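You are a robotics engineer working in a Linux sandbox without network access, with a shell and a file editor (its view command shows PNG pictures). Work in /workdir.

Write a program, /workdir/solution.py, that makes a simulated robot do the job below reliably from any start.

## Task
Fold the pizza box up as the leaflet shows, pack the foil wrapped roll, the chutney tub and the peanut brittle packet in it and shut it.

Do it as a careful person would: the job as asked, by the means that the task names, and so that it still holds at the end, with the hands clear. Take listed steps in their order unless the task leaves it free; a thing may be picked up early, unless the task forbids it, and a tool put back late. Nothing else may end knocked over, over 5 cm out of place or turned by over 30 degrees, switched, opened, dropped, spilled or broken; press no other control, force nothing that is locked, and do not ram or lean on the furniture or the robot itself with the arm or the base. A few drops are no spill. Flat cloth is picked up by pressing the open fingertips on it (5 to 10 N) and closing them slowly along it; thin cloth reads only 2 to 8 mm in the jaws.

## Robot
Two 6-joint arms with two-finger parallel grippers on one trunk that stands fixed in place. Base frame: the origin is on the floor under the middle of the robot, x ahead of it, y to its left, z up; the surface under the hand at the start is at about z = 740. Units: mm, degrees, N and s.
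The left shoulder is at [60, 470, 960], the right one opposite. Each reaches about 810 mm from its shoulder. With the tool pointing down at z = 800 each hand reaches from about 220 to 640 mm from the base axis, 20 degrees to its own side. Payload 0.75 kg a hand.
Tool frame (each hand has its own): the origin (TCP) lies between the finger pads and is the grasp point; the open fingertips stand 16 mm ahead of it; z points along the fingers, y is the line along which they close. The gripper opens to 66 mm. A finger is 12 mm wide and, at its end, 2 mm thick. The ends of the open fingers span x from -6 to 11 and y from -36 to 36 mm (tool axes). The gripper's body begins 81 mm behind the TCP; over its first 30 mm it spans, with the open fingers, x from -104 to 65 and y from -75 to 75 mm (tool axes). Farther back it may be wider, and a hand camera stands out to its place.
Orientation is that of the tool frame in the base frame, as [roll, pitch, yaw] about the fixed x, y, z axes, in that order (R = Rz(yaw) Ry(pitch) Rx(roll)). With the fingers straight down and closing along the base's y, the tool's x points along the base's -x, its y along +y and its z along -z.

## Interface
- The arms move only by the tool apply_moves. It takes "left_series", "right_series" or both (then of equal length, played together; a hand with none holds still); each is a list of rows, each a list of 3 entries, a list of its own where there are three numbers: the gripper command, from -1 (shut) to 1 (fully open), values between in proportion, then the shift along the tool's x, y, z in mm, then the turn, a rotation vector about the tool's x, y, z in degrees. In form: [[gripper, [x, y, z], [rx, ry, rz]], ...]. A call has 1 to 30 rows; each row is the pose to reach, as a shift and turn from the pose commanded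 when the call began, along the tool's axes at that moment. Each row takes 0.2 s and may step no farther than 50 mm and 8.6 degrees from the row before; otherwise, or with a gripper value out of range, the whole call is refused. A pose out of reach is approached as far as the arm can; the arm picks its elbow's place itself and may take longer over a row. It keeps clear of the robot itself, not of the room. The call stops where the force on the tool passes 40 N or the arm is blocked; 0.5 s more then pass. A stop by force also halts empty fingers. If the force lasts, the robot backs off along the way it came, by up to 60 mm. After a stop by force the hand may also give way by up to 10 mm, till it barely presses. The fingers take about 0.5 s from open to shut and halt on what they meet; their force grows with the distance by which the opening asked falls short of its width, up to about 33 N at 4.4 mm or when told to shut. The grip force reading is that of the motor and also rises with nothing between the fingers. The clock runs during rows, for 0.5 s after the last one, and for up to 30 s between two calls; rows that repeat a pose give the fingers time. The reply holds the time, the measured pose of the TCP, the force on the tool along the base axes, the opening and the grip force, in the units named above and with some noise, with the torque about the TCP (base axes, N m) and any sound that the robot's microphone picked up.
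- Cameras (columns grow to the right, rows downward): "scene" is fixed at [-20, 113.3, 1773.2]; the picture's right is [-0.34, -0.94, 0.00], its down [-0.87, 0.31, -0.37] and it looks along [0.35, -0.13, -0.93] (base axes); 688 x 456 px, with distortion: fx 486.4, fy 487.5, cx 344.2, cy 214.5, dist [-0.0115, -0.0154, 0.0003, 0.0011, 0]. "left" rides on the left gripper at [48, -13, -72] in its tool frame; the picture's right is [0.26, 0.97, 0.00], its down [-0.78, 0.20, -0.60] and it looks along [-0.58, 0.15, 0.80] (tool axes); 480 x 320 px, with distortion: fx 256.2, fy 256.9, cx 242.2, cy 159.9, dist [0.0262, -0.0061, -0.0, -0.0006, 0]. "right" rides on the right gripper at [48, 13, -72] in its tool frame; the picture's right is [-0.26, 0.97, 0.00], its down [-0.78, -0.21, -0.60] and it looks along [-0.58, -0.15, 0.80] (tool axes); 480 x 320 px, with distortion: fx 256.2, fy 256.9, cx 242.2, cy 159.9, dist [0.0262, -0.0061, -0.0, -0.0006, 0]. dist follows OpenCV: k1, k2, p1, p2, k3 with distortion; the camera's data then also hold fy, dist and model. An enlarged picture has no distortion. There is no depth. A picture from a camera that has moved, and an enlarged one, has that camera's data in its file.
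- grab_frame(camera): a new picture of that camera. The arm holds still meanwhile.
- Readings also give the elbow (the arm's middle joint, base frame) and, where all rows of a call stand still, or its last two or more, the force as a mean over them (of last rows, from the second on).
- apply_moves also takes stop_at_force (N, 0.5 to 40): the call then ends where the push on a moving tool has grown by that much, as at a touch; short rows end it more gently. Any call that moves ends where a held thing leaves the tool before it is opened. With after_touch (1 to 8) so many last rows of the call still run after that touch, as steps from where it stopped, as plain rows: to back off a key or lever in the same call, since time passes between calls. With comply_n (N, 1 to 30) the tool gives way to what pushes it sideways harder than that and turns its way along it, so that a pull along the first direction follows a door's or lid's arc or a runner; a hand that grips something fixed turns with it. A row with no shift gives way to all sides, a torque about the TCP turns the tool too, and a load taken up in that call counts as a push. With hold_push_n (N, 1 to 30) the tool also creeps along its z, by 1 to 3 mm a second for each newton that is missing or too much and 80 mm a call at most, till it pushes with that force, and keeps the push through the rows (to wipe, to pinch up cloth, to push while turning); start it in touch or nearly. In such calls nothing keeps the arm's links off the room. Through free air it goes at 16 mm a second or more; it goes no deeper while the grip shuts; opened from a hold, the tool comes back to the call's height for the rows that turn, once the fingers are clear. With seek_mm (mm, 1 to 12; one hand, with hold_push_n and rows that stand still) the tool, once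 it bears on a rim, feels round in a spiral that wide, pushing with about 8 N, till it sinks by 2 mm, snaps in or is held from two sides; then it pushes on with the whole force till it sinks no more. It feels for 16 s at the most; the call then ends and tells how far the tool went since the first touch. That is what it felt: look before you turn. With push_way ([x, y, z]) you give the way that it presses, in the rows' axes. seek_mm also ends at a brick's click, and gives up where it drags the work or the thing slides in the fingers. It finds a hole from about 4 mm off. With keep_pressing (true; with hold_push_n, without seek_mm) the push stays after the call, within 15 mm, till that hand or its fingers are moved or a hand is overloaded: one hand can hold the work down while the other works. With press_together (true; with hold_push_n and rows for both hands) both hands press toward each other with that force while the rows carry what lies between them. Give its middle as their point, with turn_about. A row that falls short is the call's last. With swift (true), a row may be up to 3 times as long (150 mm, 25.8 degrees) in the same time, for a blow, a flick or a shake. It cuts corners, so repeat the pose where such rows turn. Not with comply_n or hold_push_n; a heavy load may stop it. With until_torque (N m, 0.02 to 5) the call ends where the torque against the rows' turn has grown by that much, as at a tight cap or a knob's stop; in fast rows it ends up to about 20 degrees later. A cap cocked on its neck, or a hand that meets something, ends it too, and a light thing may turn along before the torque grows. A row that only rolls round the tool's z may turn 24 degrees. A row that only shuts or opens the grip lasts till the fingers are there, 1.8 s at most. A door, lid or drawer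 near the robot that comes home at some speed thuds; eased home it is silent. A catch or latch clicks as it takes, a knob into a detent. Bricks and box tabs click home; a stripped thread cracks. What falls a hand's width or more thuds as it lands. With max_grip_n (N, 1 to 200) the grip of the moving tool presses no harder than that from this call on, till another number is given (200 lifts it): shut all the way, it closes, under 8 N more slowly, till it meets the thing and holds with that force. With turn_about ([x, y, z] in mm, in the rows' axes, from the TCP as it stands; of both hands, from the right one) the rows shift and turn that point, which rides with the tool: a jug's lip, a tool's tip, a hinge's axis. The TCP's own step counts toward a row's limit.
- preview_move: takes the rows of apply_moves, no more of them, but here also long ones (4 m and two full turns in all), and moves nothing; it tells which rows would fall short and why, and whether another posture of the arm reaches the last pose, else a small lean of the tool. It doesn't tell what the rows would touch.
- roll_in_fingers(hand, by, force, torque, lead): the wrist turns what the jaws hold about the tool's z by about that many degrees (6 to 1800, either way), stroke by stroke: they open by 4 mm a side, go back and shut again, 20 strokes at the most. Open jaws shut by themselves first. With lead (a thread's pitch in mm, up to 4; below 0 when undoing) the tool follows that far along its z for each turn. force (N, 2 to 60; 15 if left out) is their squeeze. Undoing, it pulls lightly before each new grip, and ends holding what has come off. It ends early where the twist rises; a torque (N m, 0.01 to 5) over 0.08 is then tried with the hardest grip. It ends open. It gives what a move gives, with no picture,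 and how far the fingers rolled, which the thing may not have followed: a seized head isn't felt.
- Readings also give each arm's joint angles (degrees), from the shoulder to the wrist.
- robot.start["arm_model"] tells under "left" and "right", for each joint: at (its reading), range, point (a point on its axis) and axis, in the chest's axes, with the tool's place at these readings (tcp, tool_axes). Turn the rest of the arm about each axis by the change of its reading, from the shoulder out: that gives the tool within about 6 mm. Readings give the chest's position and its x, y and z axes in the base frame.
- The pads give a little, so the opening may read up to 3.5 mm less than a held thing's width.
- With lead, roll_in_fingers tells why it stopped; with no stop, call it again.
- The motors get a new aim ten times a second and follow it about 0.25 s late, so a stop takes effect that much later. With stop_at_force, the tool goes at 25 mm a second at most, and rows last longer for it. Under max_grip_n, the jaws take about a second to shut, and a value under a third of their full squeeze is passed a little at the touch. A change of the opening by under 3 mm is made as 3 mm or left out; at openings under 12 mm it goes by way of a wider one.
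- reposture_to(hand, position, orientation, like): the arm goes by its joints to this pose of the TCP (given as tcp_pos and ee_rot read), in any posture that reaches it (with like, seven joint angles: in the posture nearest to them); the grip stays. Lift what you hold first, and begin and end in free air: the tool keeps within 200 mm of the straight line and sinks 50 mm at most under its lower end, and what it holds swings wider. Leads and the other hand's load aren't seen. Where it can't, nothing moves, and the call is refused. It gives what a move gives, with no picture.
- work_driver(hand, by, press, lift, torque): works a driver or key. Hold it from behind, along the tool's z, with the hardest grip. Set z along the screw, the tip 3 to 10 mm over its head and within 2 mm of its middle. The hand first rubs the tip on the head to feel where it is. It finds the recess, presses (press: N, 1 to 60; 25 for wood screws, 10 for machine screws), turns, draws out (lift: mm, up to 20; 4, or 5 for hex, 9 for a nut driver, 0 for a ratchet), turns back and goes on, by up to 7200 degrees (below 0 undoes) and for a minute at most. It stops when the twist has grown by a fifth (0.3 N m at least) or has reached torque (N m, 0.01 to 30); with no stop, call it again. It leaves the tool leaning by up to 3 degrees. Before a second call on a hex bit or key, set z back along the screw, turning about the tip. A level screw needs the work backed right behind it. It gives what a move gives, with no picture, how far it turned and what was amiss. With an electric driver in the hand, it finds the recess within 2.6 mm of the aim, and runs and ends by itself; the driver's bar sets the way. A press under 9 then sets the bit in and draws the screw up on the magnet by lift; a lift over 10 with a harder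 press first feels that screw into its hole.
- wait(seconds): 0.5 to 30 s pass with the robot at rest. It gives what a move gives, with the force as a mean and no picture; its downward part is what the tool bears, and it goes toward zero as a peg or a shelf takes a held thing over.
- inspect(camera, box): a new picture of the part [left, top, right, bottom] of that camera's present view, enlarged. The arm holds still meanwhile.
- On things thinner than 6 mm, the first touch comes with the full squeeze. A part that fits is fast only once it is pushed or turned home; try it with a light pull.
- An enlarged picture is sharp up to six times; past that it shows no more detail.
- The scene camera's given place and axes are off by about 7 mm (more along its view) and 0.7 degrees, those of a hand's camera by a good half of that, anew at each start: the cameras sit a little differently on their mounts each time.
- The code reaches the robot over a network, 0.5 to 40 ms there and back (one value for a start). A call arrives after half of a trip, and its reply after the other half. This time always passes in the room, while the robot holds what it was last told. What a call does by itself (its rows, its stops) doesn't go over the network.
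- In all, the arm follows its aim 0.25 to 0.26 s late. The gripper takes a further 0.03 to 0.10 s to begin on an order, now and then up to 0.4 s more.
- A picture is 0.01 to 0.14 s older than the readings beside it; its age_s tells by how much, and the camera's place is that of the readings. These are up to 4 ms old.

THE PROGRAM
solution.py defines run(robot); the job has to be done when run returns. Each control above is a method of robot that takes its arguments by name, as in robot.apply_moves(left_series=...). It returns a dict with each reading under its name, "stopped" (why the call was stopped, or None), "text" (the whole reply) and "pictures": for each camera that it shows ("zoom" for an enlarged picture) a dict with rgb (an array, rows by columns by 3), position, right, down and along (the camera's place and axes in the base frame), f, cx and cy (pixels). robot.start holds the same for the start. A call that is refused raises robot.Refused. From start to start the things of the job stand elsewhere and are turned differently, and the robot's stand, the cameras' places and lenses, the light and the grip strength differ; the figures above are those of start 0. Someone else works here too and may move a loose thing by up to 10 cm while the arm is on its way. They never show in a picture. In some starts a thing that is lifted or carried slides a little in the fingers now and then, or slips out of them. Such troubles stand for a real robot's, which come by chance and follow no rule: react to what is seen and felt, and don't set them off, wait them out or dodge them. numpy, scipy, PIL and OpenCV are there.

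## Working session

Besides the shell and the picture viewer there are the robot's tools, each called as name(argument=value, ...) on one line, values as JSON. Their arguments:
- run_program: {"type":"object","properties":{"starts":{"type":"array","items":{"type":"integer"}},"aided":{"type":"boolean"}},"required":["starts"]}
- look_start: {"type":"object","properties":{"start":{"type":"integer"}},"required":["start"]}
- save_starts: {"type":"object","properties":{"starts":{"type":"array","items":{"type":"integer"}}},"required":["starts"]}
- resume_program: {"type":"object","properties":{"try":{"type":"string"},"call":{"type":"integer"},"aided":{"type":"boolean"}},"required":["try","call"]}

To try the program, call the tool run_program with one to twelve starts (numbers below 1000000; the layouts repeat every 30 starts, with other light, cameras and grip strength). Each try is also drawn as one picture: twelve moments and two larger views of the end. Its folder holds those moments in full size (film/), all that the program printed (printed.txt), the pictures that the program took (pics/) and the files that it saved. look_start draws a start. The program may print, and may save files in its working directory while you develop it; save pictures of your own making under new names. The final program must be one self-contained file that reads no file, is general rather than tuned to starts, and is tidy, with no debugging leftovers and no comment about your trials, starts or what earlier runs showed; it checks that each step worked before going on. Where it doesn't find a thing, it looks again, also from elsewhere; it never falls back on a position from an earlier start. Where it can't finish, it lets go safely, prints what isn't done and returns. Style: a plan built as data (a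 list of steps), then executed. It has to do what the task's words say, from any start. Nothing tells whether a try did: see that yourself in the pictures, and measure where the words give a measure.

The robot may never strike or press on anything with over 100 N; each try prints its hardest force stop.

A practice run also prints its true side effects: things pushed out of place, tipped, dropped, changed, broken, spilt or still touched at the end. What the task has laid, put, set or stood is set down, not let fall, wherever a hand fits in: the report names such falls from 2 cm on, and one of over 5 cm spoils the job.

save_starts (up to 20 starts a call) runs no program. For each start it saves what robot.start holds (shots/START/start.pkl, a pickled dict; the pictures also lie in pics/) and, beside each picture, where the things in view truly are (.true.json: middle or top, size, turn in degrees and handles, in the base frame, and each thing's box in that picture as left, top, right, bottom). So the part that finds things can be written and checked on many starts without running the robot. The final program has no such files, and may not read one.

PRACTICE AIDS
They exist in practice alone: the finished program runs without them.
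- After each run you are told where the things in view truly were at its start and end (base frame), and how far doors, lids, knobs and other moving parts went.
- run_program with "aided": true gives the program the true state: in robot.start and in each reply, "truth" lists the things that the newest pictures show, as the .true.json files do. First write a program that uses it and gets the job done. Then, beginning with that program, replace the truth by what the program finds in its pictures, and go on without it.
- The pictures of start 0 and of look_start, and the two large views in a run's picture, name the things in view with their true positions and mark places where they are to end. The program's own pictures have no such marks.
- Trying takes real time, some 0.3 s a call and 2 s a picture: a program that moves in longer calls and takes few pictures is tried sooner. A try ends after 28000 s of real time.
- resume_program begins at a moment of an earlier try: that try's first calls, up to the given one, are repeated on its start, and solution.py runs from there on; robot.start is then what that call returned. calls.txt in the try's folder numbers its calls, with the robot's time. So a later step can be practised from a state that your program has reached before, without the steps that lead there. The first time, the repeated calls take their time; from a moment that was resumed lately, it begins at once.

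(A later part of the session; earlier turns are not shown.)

```bash
cd /workdir && grep -n "def carry" -A70 src/e_job.py
```

```text
260:    def carry(self, item, way):
261-        """Take an item and set it down at its target."""
262-        hand, hold, seen = way.hand, way.hold, self.look_at(item, way)
263-        if gap(seen, way.where)[0] > 25:
264-            raise Trouble(f"the {item.name} has been moved")
265-        self.go(hand, To(pose(60 * Z) @ seen @ hold, way.opening), To(seen @ hold @ pose(-25 * Z)), max_grip_n=GENTLE)
266-        self.settle(hand)
267-        self.go(hand, To(seen @ hold), To(), pace=8)
268-        tips(self, hand, 'lowered')
269-        if self.miss(hand)[2] > 7:
270-            raise Trouble(f"a finger has landed on something beside the {item.name}")
271-        self.settle(hand, 2)
272-        self.astray.add(item)
273-        hold = pose(-18 * abs(hold[2, 1]) * Z) @ hold       # tilted jaws have room to sink as they close
274-        self.go(hand, To(seen @ hold, 0), To(), To())
275-        tips(self, hand, 'took')
276-        if not item.size[2] - 6 < self.width(hand) < item.size[1] + 5 + 12 * way.sliding:
277-            raise Trouble(f"the fingers missed the {item.name}")
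278-        self.held = Held(hand, seen @ hold, self.width(hand))
279-        self.go(hand, *[To(stop @ hold) for stop in self.route(seen, way)], pace=20, carrying=True)
280-        self.settle(hand, 2, carrying=True)
281-        self.set_down(way.target @ hold)
282-        self.astray.discard(item)
283-        self.last_seen[item] = pose((*way.target[:2, 3], TABLE), way.target[:3, :3])
284-        self.rest(hand)
285-
286-    def set_down(self, goal):
287-        hand = self.held.hand
288-        self.go(hand, To(pose(-1 * Z) @ goal), To(), pace=4, carrying=True)
289-        tips(self, hand, 'down')
290-        if not self.is_holding():
291-            raise Trouble("what was carried has slipped from the fingers")
292-        self.go(hand, To(jaw=self.held.width + 10), To(), To(), To())
293-        self.held = None
294-        self.go(hand, self.drawn_back(hand, 25), pace=10)
295-        self.go(hand, self.raised(hand, 0, 0, 50))
296-
297-    def is_holding(self):
298-        return self.width(self.held.hand) > self.held.width - 8
299-
300-    def from_shoulder(self, points):
301-        return np.linalg.norm(points[..., :2] - self.chains["left"].points[1][:2], axis=-1)
302-
303-    def parking_places(self, item, where, others, views):
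304-        """Free places beside the working place, with room for fingers beside every item; the nearest first."""
305-        step, found = 4.0, []
306-        free = np.any([is_table(*view.from_above(self.belief.eye(view), TABLE, step)) for view in views], axis=0)
307-        free, taken = free.astype(np.uint8), [(footprint(other, place, 0, 14), 0) for other, place in others.items()]
308-        for corners, is_free in [(footprint(item, where, 16, 16), 1)] + taken:
309-            cv2.fillConvexPoly(free, cells(corners, step).round().astype(np.int32), is_free)
310-        for room, turn in product((30, 18), range(0, 90 if item is TUB else 180, 45)):
311-            lying = pose(R=spin(Z, turn))
312-            corners = footprint(item, lying, room if item is TUB else 10, room)[:, 1::-1] / step + 25
313-            stencil = cv2.fillConvexPoly(np.zeros((51, 51), np.uint8), corners.round().astype(np.int32), 1)
314-            points = places(cv2.erode(free, stencil, borderValue=0), step)
315-            aside = np.any(points + footprint(item, lying).min(0)[:2] - 6 > PARKED, axis=1)
316-            points = points[aside & (points[:, 0] > 270) & (self.from_shoulder(points) < HANDY - 15)]
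317-            if len(points):
318-                costs = np.linalg.norm(points - where[:2, 3], axis=1) + 10 * (30 - room)
319-                costs += 500 * (self.from_shoulder(points) > 550)
320-                found.append((costs.min(), *points[costs.argmin()], turn))
321-        return [place for _, x, y, turn in sorted(found)
322-                for place in turned(pose((x, y, TABLE)), range(turn, turn + 360, 90 if item is TUB else 180))]
323-
324-    def park(self, item, where, others):
325-        """Put an item aside. One that lies too far out is pulled nearer; if the scene camera shows no room for it,
326-        the hand's camera looks for more."""
327-        def way_aside(*views):
328-            targets = self.parking_places(item, where, others, [self.overview, *filter(None, views)])
329-            return self.way_to_carry(item, where, others, targets, 40)
330-
```

```bash
cd /workdir && cat src/c_motion.py
```

```text
# ---------------------------------------------------------------- the robot

# A waypoint: tool pose, jaw opening, push of the fingertips (N); None keeps what was.
To = namedtuple("To", "pose jaw push by_joints", defaults=(None, None, None, False))
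FREE = np.zeros(3)
ASIDE = {"left": pose((270, 500, 1000), DOWN), "right": pose((270, -560, 1000), DOWN)}
WORKING_PLACE = np.array(list(product(range(260, 501, 60), range(-380, 381, 76), (TABLE, TABLE + 50))))
SIDE = {"left": 1, "right": -1}
OTHER = {"left": "right", "right": "left"}
HULL = np.array([(x, y, z) for xs, ys, zs in (((-20, 20), (-78, 78), (-72, -100)), ((58,), (-25, 25), (-68, -92)),
                                              ((-104,), (-22, 22), (-100, -150)))
                 for x in xs for y in ys for z in zs], float)      # corners of the gripper's body


def finger(R, point, width=0.0, which=0):
    """Tool pose that puts the inner end of one fingertip (which: +1, -1; 0 for the middle) at a point."""
    return pose(point - R @ (TIP + which * width / 2 * Y), R)


class Arm:
    """What one arm has been told."""

    def __init__(self, chain, q):
        self.chain, self.jaw = chain, JAW
        self.restart(q)
        self.halted(q)

    def restart(self, q):
        """Go on from where the arm stands."""
        self.wanted, self.push, self.way, self.trim = q, FREE, np.zeros(6), np.zeros(6)
        self.aim = q - self.chain.lag(q, FREE)[0]

    def halted(self, q):
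        """After a stop the robot commands what holds the arm where it is; that is known only roughly."""
        self.sent, self.rough = self.chain.forward(q - self.chain.lag(q, FREE)[0])[0], True

    def command(self, q, push):
        """The pose to ask for so that the joints come to q in spite of load and friction."""
        give, friction = self.chain.lag(q, push)
        self.way = np.clip(self.way + (q - give - self.aim) / 0.15, -1, 1)
        self.wanted, self.push, self.aim = q, push, q - give
        return self.chain.forward(self.aim + friction * self.way + self.trim)[0]


class Body:
    """The robot, driven in true coordinates."""

    def __init__(self, robot):
        self.robot, self.reply = robot, robot.start
        chest = np.array(robot.start["chest position"], float)
        self.chains = {h: Chain(robot.start["arm_model"][h], chest) for h in HANDS}
        self.arms = {h: Arm(self.chains[h], self.q(h)) for h in HANDS}
        self.mounts = {h: inv(View(h, robot.start["pictures"][h]).given) @ self.read(h) for h in HANDS}
        for hand in HANDS:
            self.confirm(hand)
        self.belief = Belief(self.chains)
        self.overview = View("scene", robot.start["pictures"]["scene"])
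        self.leaflet, self.heard = np.zeros((0, 2)), ""
        self.rests = {h: self.resting_pose(h) for h in HANDS}

    def q(self, hand):
        return np.array(self.reply[hand + "_joint angles"], float)[Chain.USED]

    def read(self, hand):
        R = Rotation.from_euler("xyz", self.reply[hand + "_ee_rot"], degrees=True).as_matrix()
        return pose(self.reply[hand + "_tcp_pos"], R)

    def tool(self, hand):
        return self.belief.correction(hand, self.q(hand)) @ self.read(hand)

    def goal(self, hand):
        q = self.arms[hand].wanted
        return self.belief.correction(hand, q) @ self.chains[hand].forward(q)[0]

    def miss(self, hand):
        """How far the fingertips stand from where they are to be."""
        return apply(self.tool(hand), TIP) - apply(self.goal(hand), TIP)

    def width(self, hand):
        return self.reply[hand + "_grip_width"]

    def posture(self, hand, goal):
        """Joint readings for a goal in the elbow-up posture, or None."""
        q = self.belief.joints_for(hand, goal, self.chains[hand].natural(goal))
        if q is not None:
            q[5] = (q[5] + 180) % 360 - 180
        return q

    def leaflet_foot(self, low, high):
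        """The least x that the leaflet takes up between these y."""
        x, y = self.leaflet.T
        return x[(y > low) & (y < high)].min(initial=1000.0)

    def roomy(self, goal):
        """Whether the gripper's body is clear of the table, the robot's plate and shoulders and the leaning leaflet."""
        return all(z > TABLE + 28 and (x > 188 or z > 842) and np.hypot(x - 60, abs(y) - 470) > 140
                   and x < self.leaflet_foot(y - 30, y + 30) + (z - TABLE) / 2 - 10 for x, y, z in apply(goal, HULL))

    def can(self, hand, *goals):
        """Whether the hand can go through these poses."""
        if not all(map(self.roomy, goals)):
            return False
        q = self.posture(hand, goals[0])
        for goal in goals[1:]:
            if self.chains[hand].margin(q) > 4:
                q = self.belief.joints_for(hand, goal, q)
        return self.chains[hand].margin(q) > 4

    def rows(self, hand, path, pace):
        """Waypoints cut into steps of (joint readings, opening, push)."""
        arm, rows = self.arms[hand], []
        here, q, jaw, push = self.goal(hand), arm.wanted, arm.jaw, arm.push
        for to in path:
            goal, new_jaw, new_push = (old if new is None else new for old, new in zip((here, jaw, push), to))
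            far, turn = gap(here, goal)
            far = max(far, np.linalg.norm(new_push - push))
            if to.by_joints:
                arm.trim = np.zeros(6)
                end = self.posture(hand, goal)
                n = 1 if end is None else int(max(far / pace, np.abs(end - q).max() / 5, turn / 5)) + 1
                steps = [end] if end is None else list(np.linspace(q, end, n + 1)[1:])
            else:
                n, steps = int(max(far / pace, turn / min(6, pace / 2))) + 1, []
                for i in range(n):
                    steps.append(q if q is None else self.belief.joints_for(hand, blend(here, goal, (i + 1) / n), q))
                    q = steps[-1]
            if min(map(arm.chain.margin, steps)) < 0:
                raise OutOfReach(f"the {hand} hand cannot reach {goal[:3, 3].round()}", self.homeward(hand, goal))
            shares = np.arange(1, n + 1) / n
            rows += [(step, jaw + (new_jaw - jaw) * t, push + (new_push - push) * t) for step, t in zip(steps, shares)]
            here, q, jaw, push = goal, steps[-1], new_jaw, new_push
        return rows

    def move(self, paths, pace=30.0, carrying=False, **options):
        """Run the hands' waypoints together. Unless a thing is being carried, card that slips from between the
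        fingers is no reason to stop."""
        for h, path in paths.items():
            if path[0].by_joints and self.arms[h].rough:
                self.confirm(h)
        plans = {h: self.rows(h, path, pace) for h, path in paths.items()}
        watch(self, plans)
        still = {h: (arm.sent, arm.jaw) for h, arm in self.arms.items()}
        rows = []
        for i in range(max(map(len, plans.values()))):
            steps = {h: plan[min(i, len(plan) - 1)] for h, plan in plans.items()}
            rows.append({**still, **{h: (self.arms[h].command(q, push), jaw) for h, (q, jaw, push) in steps.items()}})
        hands, slips = list(plans), 0
        while rows:
            rows = self.in_small_steps(rows)
            done = self.send(hands, rows[:30], options)
            stopped = self.reply["stopped"]
            if stopped:
                hands, slips = HANDS, slips + 1
                for h, arm in self.arms.items():
                    arm.halted(self.q(h))
                if carrying or slips > 8 or "left the tool" not in stopped:
                    for h, arm in self.arms.items():
                        arm.restart(self.q(h))
                    if "out of reach" in stopped:
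                        raise OutOfReach(stopped.split(";")[0], X if "robot's body" in stopped else FREE)
                    raise Trouble(stopped.split(";")[0])
            rows = rows[done:]

    def confirm(self, hand):
        """In free air, make the robot's commanded pose exactly the one on record."""
        arm = self.arms[hand]
        turn = Rotation.from_matrix(arm.sent[:3, :3]).as_euler("xyz", degrees=True)
        self.reply = self.robot.reposture_to(hand=hand, position=arm.sent[:3, 3].tolist(), orientation=turn.tolist(),
                                             like=self.reply[hand + "_joint angles"])
        arm.rough = False

    def in_small_steps(self, rows):
        last, steps = {h: arm.sent for h, arm in self.arms.items()}, []
        for row in rows:
            n = int(max(np.max(np.divide(gap(last[h], row[h][0]), (48, 8.3))) for h in HANDS)) + 1
            steps += [{h: (blend(last[h], row[h][0], (k + 1) / n), row[h][1]) for h in HANDS} for k in range(n)]
            last = {h: row[h][0] for h in HANDS}
        return steps

    def send(self, hands, rows, options):
        """One call of rows; gives how many of them were run."""
        series = {}
        for h in hands:
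            arm, series[h + "_series"] = self.arms[h], []
            back = inv(arm.sent)
            for row in rows:
                arm.sent, arm.jaw = row[h]
                step = back @ arm.sent
                grip = float(np.clip(2 * arm.jaw / JAW - 1, -1, 1))
                series[h + "_series"].append([grip, step[:3, 3].tolist(), np.degrees(rotvec(step[:3, :3])).tolist()])
        self.reply = self.robot.apply_moves(**series, **options)
        self.listen()
        short = re.search(r"\w+ hand out of reach.*", self.reply["text"])
        if short and not self.reply["stopped"]:
            self.reply["stopped"] = short[0]
        if not self.reply["stopped"]:
            return len(rows)
        row = re.search(r"row (\d+)", self.reply["stopped"])
        return int(row[1]) - 1 if row else len(rows) - 1

    def go(self, hand, *path, **options):
        self.move({hand: path}, **options)

    def listen(self):
        self.heard += " ".join(re.findall(r"heard:.*", self.reply["text"]))

    def dwell(self, seconds=6.0):
        self.reply = self.robot.wait(seconds=seconds)
        self.listen()

    def homeward(self, hand, goal):
        return unit((self.chains[hand].points[1] - goal[:3, 3]) * (1, 1, 0))

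    def drawn_in(self, hand, goal):
        """A pose shifted toward the shoulder as far as it takes to reach it."""
        options = (pose(shift * self.homeward(hand, goal)) @ goal for shift in range(0, 100, 5))
        return next((T for T in options if self.chains[hand].margin(self.posture(hand, T)) > 1), goal)

    def above(self, hand, goal):
        return self.drawn_in(hand, pose(max(0, TABLE + 160 - goal[2, 3]) * Z) @ goal)

    def reach(self, hand, to, grip=10):
        """Come down to a waypoint from above, with the grip limited to so many N from now on."""
        self.go(hand, To(self.above(hand, to.pose), to.jaw, FREE, True), pace=45, max_grip_n=grip)
        self.go(hand, to)

    def hidden_by(self, hand, goal):
        """The share of the working place that an arm hides from the scene camera."""
        eye, (tool, joints, _) = self.overview.given[:3, 3], self.chains[hand].forward(self.posture(hand, goal))
        links, girths = np.linspace(joints[[1, 2, 4]], [joints[2], joints[4], tool[:3, 3]], 12), (40, 55, 85)
        return np.mean([np.any(np.linalg.norm(np.cross(links - eye, unit(point - eye)), axis=2) < girths)
                        for point in WORKING_PLACE])

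    def resting_pose(self, hand):
        """A pose beside the working place, swung out or raised if the arm would be in the scene camera's way."""
        options = []
        for swing, rise in product(range(0, 76, 15), (0, 100)):
            goal = hinge(self.chains[hand].points[1], SIDE[hand] * Z, swing) @ pose(rise * Z) @ ASIDE[hand]
            options.append((self.hidden_by(hand, goal) + (swing + rise) / 1500, goal))
        return min(options, key=lambda option: option[0])[1]

    def is_resting(self, hand):
        return gap(self.goal(hand), self.rests[hand])[0] <= 30

    def rest(self, *hands):
        """Take the hands up and out of the scene camera's view of the table."""
        paths = {}
        for hand in hands:
            if not self.is_resting(hand):
                here = self.goal(hand)
                up = self.above(hand, pose(max(0, TABLE + 150 - here[2, 3]) * SIDE[hand] * Y / 2) @ here)
                paths[hand] = To(up, None, FREE), To(self.rests[hand], JAW, FREE, True)
        if paths:
            self.move(paths, pace=45)

    def view_from(self, hand, target, R, nearest=200):
        """A picture of a point by a hand's camera, with about these tool axes, from as near as may be; or None."""
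        back = np.cross(target - self.chains[hand].points[1], Z)
        for lean, distance in product((0, 12, -12, 24, -24, 36), range(nearest, 400, 30)):
            axes = spin(back, lean) @ R
            goal = pose(target - axes @ (vec(48, 0, -72) + distance * vec(-0.42, 0, 0.91)), axes)
            if goal[2, 3] > TABLE + 95 and self.can(hand, goal):
                try:
                    self.reach(hand, To(goal, JAW))
                except OutOfReach:
                    pass        # the view from where the hand has got to serves as well
                return self.picture(hand)
        return None

    def settle(self, hand, within=1.2, **options):
        """Work against friction until the hand stands at its goal."""
        arm = self.arms[hand]
        for _ in range(3):
            if np.linalg.norm(self.miss(hand)) < within:
                break
            miss = np.clip(arm.wanted - self.q(hand), -1.5, 1.5)
            arm.trim = np.clip(arm.trim + 0.8 * miss, -0.8, 0.8)
            arm.way = np.where(np.abs(miss) > 0.15, np.sign(miss), arm.way)
            self.go(hand, To(), **options)

    def picture(self, camera):
        view = View(camera, self.robot.grab_frame(camera=camera)["pictures"][camera])
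        if camera != "scene":
            view.q, view.width = self.q(camera), self.width(camera)
        return view

    def enlarged(self, points, margin=10):
        """An enlarged scene picture that holds these points."""
        uv = self.overview.pixels(apply(inv(self.belief.eye(self.overview)), points))
        size = self.overview.rgb.shape[1::-1]
        box = np.r_[np.clip(uv.min(0) - margin, 0, np.subtract(size, 40)), np.clip(uv.max(0) + margin, 40, size)]
        return View("scene", self.robot.inspect(camera="scene", box=[int(b) for b in box])["pictures"]["zoom"])
```

```bash
cd /workdir && sed -n 1,260p src/e_job.py
```

```text
# ---------------------------------------------------------------- the job

# Where the box may lie for a piece of work, so that the hands reach it and clear the robot's plate: the least, best
# and most x of its middle line at the station worked on, and the same for the y of its floor.
Berth = namedtuple("Berth", "station x y")
BERTHS = {
    "inner": Berth(0, (345, 375, 382), (-88, -77, -62)),
    "near side": Berth(0, (367, 377, 394), (-110, -77, -55)),
    "far side": Berth(-30, (325, 372, 388), (-110, -74, -62)),
    "ears": Berth(0, (352, 366, 380), (-88, -72, -50)),
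    "front": Berth(60, (355, 367, 379), (-86, -72, -58)),
    "near wing": Berth(-245, (366, 375, 387), (50, 61, 78)),
    "far wing": Berth(-245, (325, 368, 388), (42, 56, 75)),
    "flap": Berth(-245, (335, 370, 388), (42, 52, 78)),
    "lid": Berth(-220, (360, 371, 388), (32, 42, 55)),
}
PARKED = 545, 182   # items beyond this x or this y are out of the way
HANDY = 635         # mm from the left shoulder within which an item is easy to take
GENTLE = 5          # N of grip on the food
SPACES = {ROLL: (0, -40, 0), TUB: (36, 24, 0), PACKET: (-35, 24, 90)}      # x, y and turn in the box
SEARCH = (400, 130), (400, 330), (270, 250), (530, 230), (280, 40), (520, 20), (400, -90)
TRAY = {"near side": 89.5, "far side": 89.5, "front": 89.5, "top": 90, "inner": 90,
        "near front ear": 90, "far front ear": 90}
LID_UP = (35, 0), (50, 0), (70, 4), (88, 10)
LID_DOWN = (90, 25, -270), (90, 40, -250), (90, 52, -232), (90, 64, -218)


def footprint(item, where, ends=0.0, sides=0.0):
    length, breadth = item.size[0] / 2 + ends, item.size[1] / 2 + sides
    return apply(where, [(length, breadth, 0), (-length, breadth, 0), (-length, -breadth, 0), (length, -breadth, 0)])


def turned(where, turns):
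    return [where @ pose(R=spin(Z, turn)) for turn in turns]


def alike(item, where):
    """The poses in which an item looks the same."""
    return turned(where, range(0, 360, 30 if item is TUB else 180))


def holds(most_lean):
    """Tool poses, in an item's frame, with the jaws across it; the plainest first."""
    ways = product((0, 15, -15, 30, -30, 40, -40), (0, 12, -12, 20, -20))
    for lean, tilt in sorted(ways, key=lambda way: abs(way[0]) + 2 * abs(way[1])):
        if abs(lean) <= most_lean:
            R = spin(Y, lean) @ spin(X, tilt) @ DOWN
            yield finger(R, vec(0, 0, 13 + abs(tilt) / 3 + abs(lean) / 20) + 7 * R[:, 2])


def clearance(tool, opening, obstacles):
    """The least gap between these points and the wedge that the fingers span."""
    x, y, z = apply(inv(tool), obstacles).T
    back = TIP[2] - z
    gaps = abs(x - TIP[0]) - 5 - 0.36 * back, abs(y) - opening / 2 - 2 - 0.31 * back, -back
    return np.max(gaps, axis=0).min(initial=99)


# How to move an item: the hand, the item's pose, the hold on it, the opening with which the fingers come down, its new
# pose, and whether it is only slid along the table.
Way = namedtuple("Way", "hand where hold opening target sliding")
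Held = namedtuple("Held", "hand taken_at width")


class Worker(Folder):
    """The steps. Each makes one attempt, begins and ends with the hands at rest, and tells whether it worked."""

    def __init__(self, robot):
        super().__init__(robot)
        self.locked, self.held, self.astray, self.last_seen = False, None, set(), {}
        self.outcomes, self.leeway = [], np.zeros(3)

    def angle(self, crease):
        return self.belief.angles[crease]

    def foresee(self, *outcomes):
        """Note what the next stroke may make of the creases, the likeliest first: angles, or angles with spreads."""
        self.outcomes = outcomes

    def suppose(self, state, outcome, box=None):
        """Go back to an earlier belief, with the creases as in an outcome and the box perhaps elsewhere."""
        self.belief.x, self.belief.P = map(np.copy, state)
        for crease, angle in outcome.items():
            self.belief.expect(crease, *np.r_[angle, 8][:2])
        if box is not None:
            self.belief.put(box)

    def look(self, close=None, shift=6):
        """Find the box anew, and tell from the foreseen outcomes the one that has come about. If an arm that holds
        the box hides it, the likeliest is assumed until the next look.
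        close: a hand and the y, in the box, at which its camera is to look too."""
        belief, views, outcomes = self.belief, [], self.outcomes or [{}]
        belief.loosen(shift, shift / 3)
        if close:
            hand, y = close
            R = belief.box[:3, :3] @ leaning(hand, 10)
            views = [view for view in [self.view_from(hand, apply(belief.box, (0, y, 25)), R, 260)] if view]
            self.rest(hand)
        before, held = (belief.x, belief.P), not all(map(self.is_resting, HANDS))
        for wide in [False] if held else [False, True]:
            scene = self.picture("scene") if wide else self.enlarged(belief.outline(), 15 + shift)
            turns, results = range(-45, 46, 3) if wide else range(-shift // 6 * 3, shift // 2 + 1, 3), []
            for rank, outcome in enumerate(outcomes):
                self.suppose(before, outcome)
                for box in [None] + belief.find_box(scene, turns)[1]:
                    self.suppose(before, outcome, box)
                    fits = [belief.see_box(view, 10) for view in [scene] + views]
                    results.append((np.mean(fits) - 0.01 * rank, fits, belief.x, belief.P))
            _, fits, belief.x, belief.P = max(results, key=lambda result: result[0])
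            looked(self, [scene] + views, before, self.outcomes, results)
            if fits[0] > 0.5:
                self.outcomes = []
                return
        self.suppose(before, outcomes[0])
        if not held:
            raise Trouble("the box is not in sight")

    def find_blank(self):
        self.rest(*HANDS)
        self.overview = self.picture("scene")
        self.belief.put(pose((370, -100, TABLE)))
        likeness, elsewhere = self.belief.find_box(self.overview, range(-180, 180, 3))
        if likeness < 0.45:
            return False
        for box in elsewhere:
            self.belief.put(box)
        self.leaflet = leaflet_points(self.overview, self.belief.eye(self.overview))
        self.look(shift=12)
        return True

    def calibrate(self, views):
        """Look at the blank with both hands' cameras, which tells the errors of the arms and of all cameras."""
        good = dict.fromkeys(HANDS, 0)
        for hand, y in (("left", 120), ("right", -140)):
            s = SIDE[hand]
            for turn, lean in views:
                R = spin(X, -s * lean) @ spin(Z, -s * turn) @ DOWN
                view = self.view_from(hand, np.maximum(apply(self.belief.box, (0, y, 0)), (330, -400, 0)), R)
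                if view:
                    fingers = self.belief.see_fingers(view, self.mounts[hand])
                    before = self.belief.x.copy(), self.belief.P.copy()
                    fit = self.belief.see_box(view, 30)
                    calibrated(self, view, before, fit, fingers)
                    if fit < GOOD_FIT:
                        self.belief.x, self.belief.P = before
                    good[hand] += min(fit, fingers) >= GOOD_FIT
            self.rest(hand)
        self.look()
        self.leaflet = leaflet_points(self.overview, self.belief.eye(self.overview))
        return min(good.values()) >= 2

    # ------------------------------------------------------------ items

    def survey(self):
        """A fresh picture of the whole table, and the items seen in it."""
        view = self.overview = self.picture("scene")
        found = {item: spot(item, view, self.belief.eye(view)) for item in ITEMS}
        return {item: where for item, where in found.items() if where is not None}

    def glance(self, point):
        """A picture of the table about a point, by the left hand's camera; or None."""
        return self.view_from("left", point, spin(X, -10) @ spin(Z, -30) @ DOWN, 320)

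    def search(self, item):
        """Look for an item with the hand's camera: where it was last, where something like it shows, then all over."""
        glimpse = spot(item, self.overview, self.belief.eye(self.overview), roughly=True)
        likely = [where for where in (self.last_seen.get(item), glimpse) if where is not None]
        for i, place in enumerate(likely + [pose((x, y, TABLE)) for x, y in SEARCH]):
            view = self.glance(place[:3, 3])
            where = view and spot(item, view, self.belief.eye(view))
            if view and where is None and i < len(likely):
                where = spot(item, view, self.belief.eye(view), True, place)
            spotted(self, item, view, place, where)
            if where is not None:
                self.rest("left")
                self.last_seen[item] = where
                return where
        raise Trouble(f"the {item.name} is not in sight")

    def locate(self, item):
        """Where an item is, and where the others are that the scene camera shows."""
        found = self.survey()
        self.last_seen.update(found)
        return found.pop(item) if item in found else self.search(item), found

    def obstacles(self, others):
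        """Points along the raised edges of the box and the upper edges of the other items."""
        edges = apply(self.belief.box, placed_edges(panel_poses(self.belief.angles))[0])
        tops = [footprint(item, pose(item.size[2] * Z) @ where) for item, where in others.items()]
        return np.vstack([edges[edges[:, 2] > TABLE + 15]]
                         + [np.linspace(a, b, 24) for top in tops for a, b in zip(top, np.roll(top, 1, 0))])

    def can_take(self, hand, goal, spare=8):
        """Whether a hand gets down to a hold, even if that lies so many mm farther out than was seen."""
        return self.can(hand, goal, pose(70 * Z - spare * self.homeward(hand, goal)) @ goal)

    def way_to_carry(self, item, where, others, targets, most_lean):
        """The plainest way, with room for the fingers, for the left hand to take an item to one of the targets."""
        obstacles, breadth = self.obstacles(others), item.size[1]
        takes = product(holds(most_lean), (min(JAW, breadth + 22), breadth + 10), alike(item, where))
        for hold, opening, option in sorted(takes, key=lambda t: -min(4, clearance(t[2] @ t[0], t[1], obstacles))):
            if self.can_take("left", option @ hold):
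                for target in targets:
                    if (gap(option, target)[1] < 110 and clearance(target @ hold, breadth + 6, obstacles) > 0
                            and self.can("left", *[blend(option, target, t) @ hold for t in (0, 0.5, 1)])):
                        return Way("left", option, hold, opening, target, False)
        return None

    def way_to_pull(self, item, where):
        """A way for either hand to take an item that lies far out by its near end and slide it nearer."""
        end, pull = (item.size[0] - item.size[1]) / 2 * X, pose(80 * unit(vec(300, 250, where[2, 3]) - where[:3, 3]))
        for spare, skew, hand, hold, option in product((12, 0), (0, 30, -30), HANDS, holds(40), alike(item, where)):
            hold = pose(end, spin(Z, skew)) @ hold
            if self.can_take(hand, option @ hold, spare) and self.can(hand, option @ hold, pull @ option @ hold):
                return Way(hand, option, hold, JAW, pull @ option, True)
        return None

    def look_at(self, item, way):
        """The item's pose as the hand's camera sees it from just above the hold, turned as little as may be."""
        where, held = way.where, (way.where @ way.hold)[:3, :3]
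        steep = spin(held[:, 1], 15) @ aim(-Z, held[:, 0])
        for R, distance, roughly in ((held, 200, False), (spin(Z, 15) @ steep, 250, False), (steep, 220, True)):
            view = self.view_from(way.hand, where[:3, 3] + 15 * Z, R, distance)
            seen = view and spot(item, view, self.belief.eye(view), roughly, where)
            spotted(self, item, view, where, seen)
            if seen is not None:
                options = [pose(seen[:3, 3], where[:3, :3])] if item is TUB else alike(item, seen)
                return min(options, key=lambda option: gap(option, where)[1])
        raise Trouble(f"the {item.name} is not where it was")

    def perch(self, item, where):
        """The pose of an item that may have come to rest on something: where the lines of sight to it cross."""
        views = [self.view_from("left", where[:3, 3] + 30 * Z, spin(Z, turn) @ DOWN, 260) for turn in (-30, -120)]
        self.rest("left")
        lines = []
        for view in filter(None, views + [self.overview]):
            eye = self.belief.eye(view)
            seen = spot(item, view, eye, roughly=True, near=where)
            spotted(self, item, view, where, seen)
            if seen is not None:
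                slope = (seen - eye)[:2, 3] / (eye[2, 3] - TABLE - item.level)
                lines.append(np.c_[np.eye(2), slope, seen[:2, 3]])
        if len(lines) < 2:
            return where
        lines = np.vstack(lines)
        x, y, rise = np.linalg.lstsq(lines[:, :3], lines[:, 3], rcond=None)[0]
        note('perch', round(x), round(y), round(rise))
        return pose((x, y, TABLE + rise - 5), where[:3, :3]) if rise > 15 else where

    def route(self, start, way):
        """Poses for an item on its way: low, but over the box's walls where it comes near them."""
        end = pose((start - way.target)[2, 3] * Z) @ way.target
        stops = [blend(start, end, share) for share in np.linspace(0, 1, 9)]
        near = [self.locked and gap(stop, self.belief.box)[0] < 185 for stop in stops]
        heights = [8 if way.sliding else 68 if any(near[max(0, i - 1):i + 2]) else 32 for i in range(len(stops))]
        return [pose(height * Z) @ stop for height, stop in zip(heights, stops)] + [pose(12 * Z) @ way.target]

    def carry(self, item, way):
```

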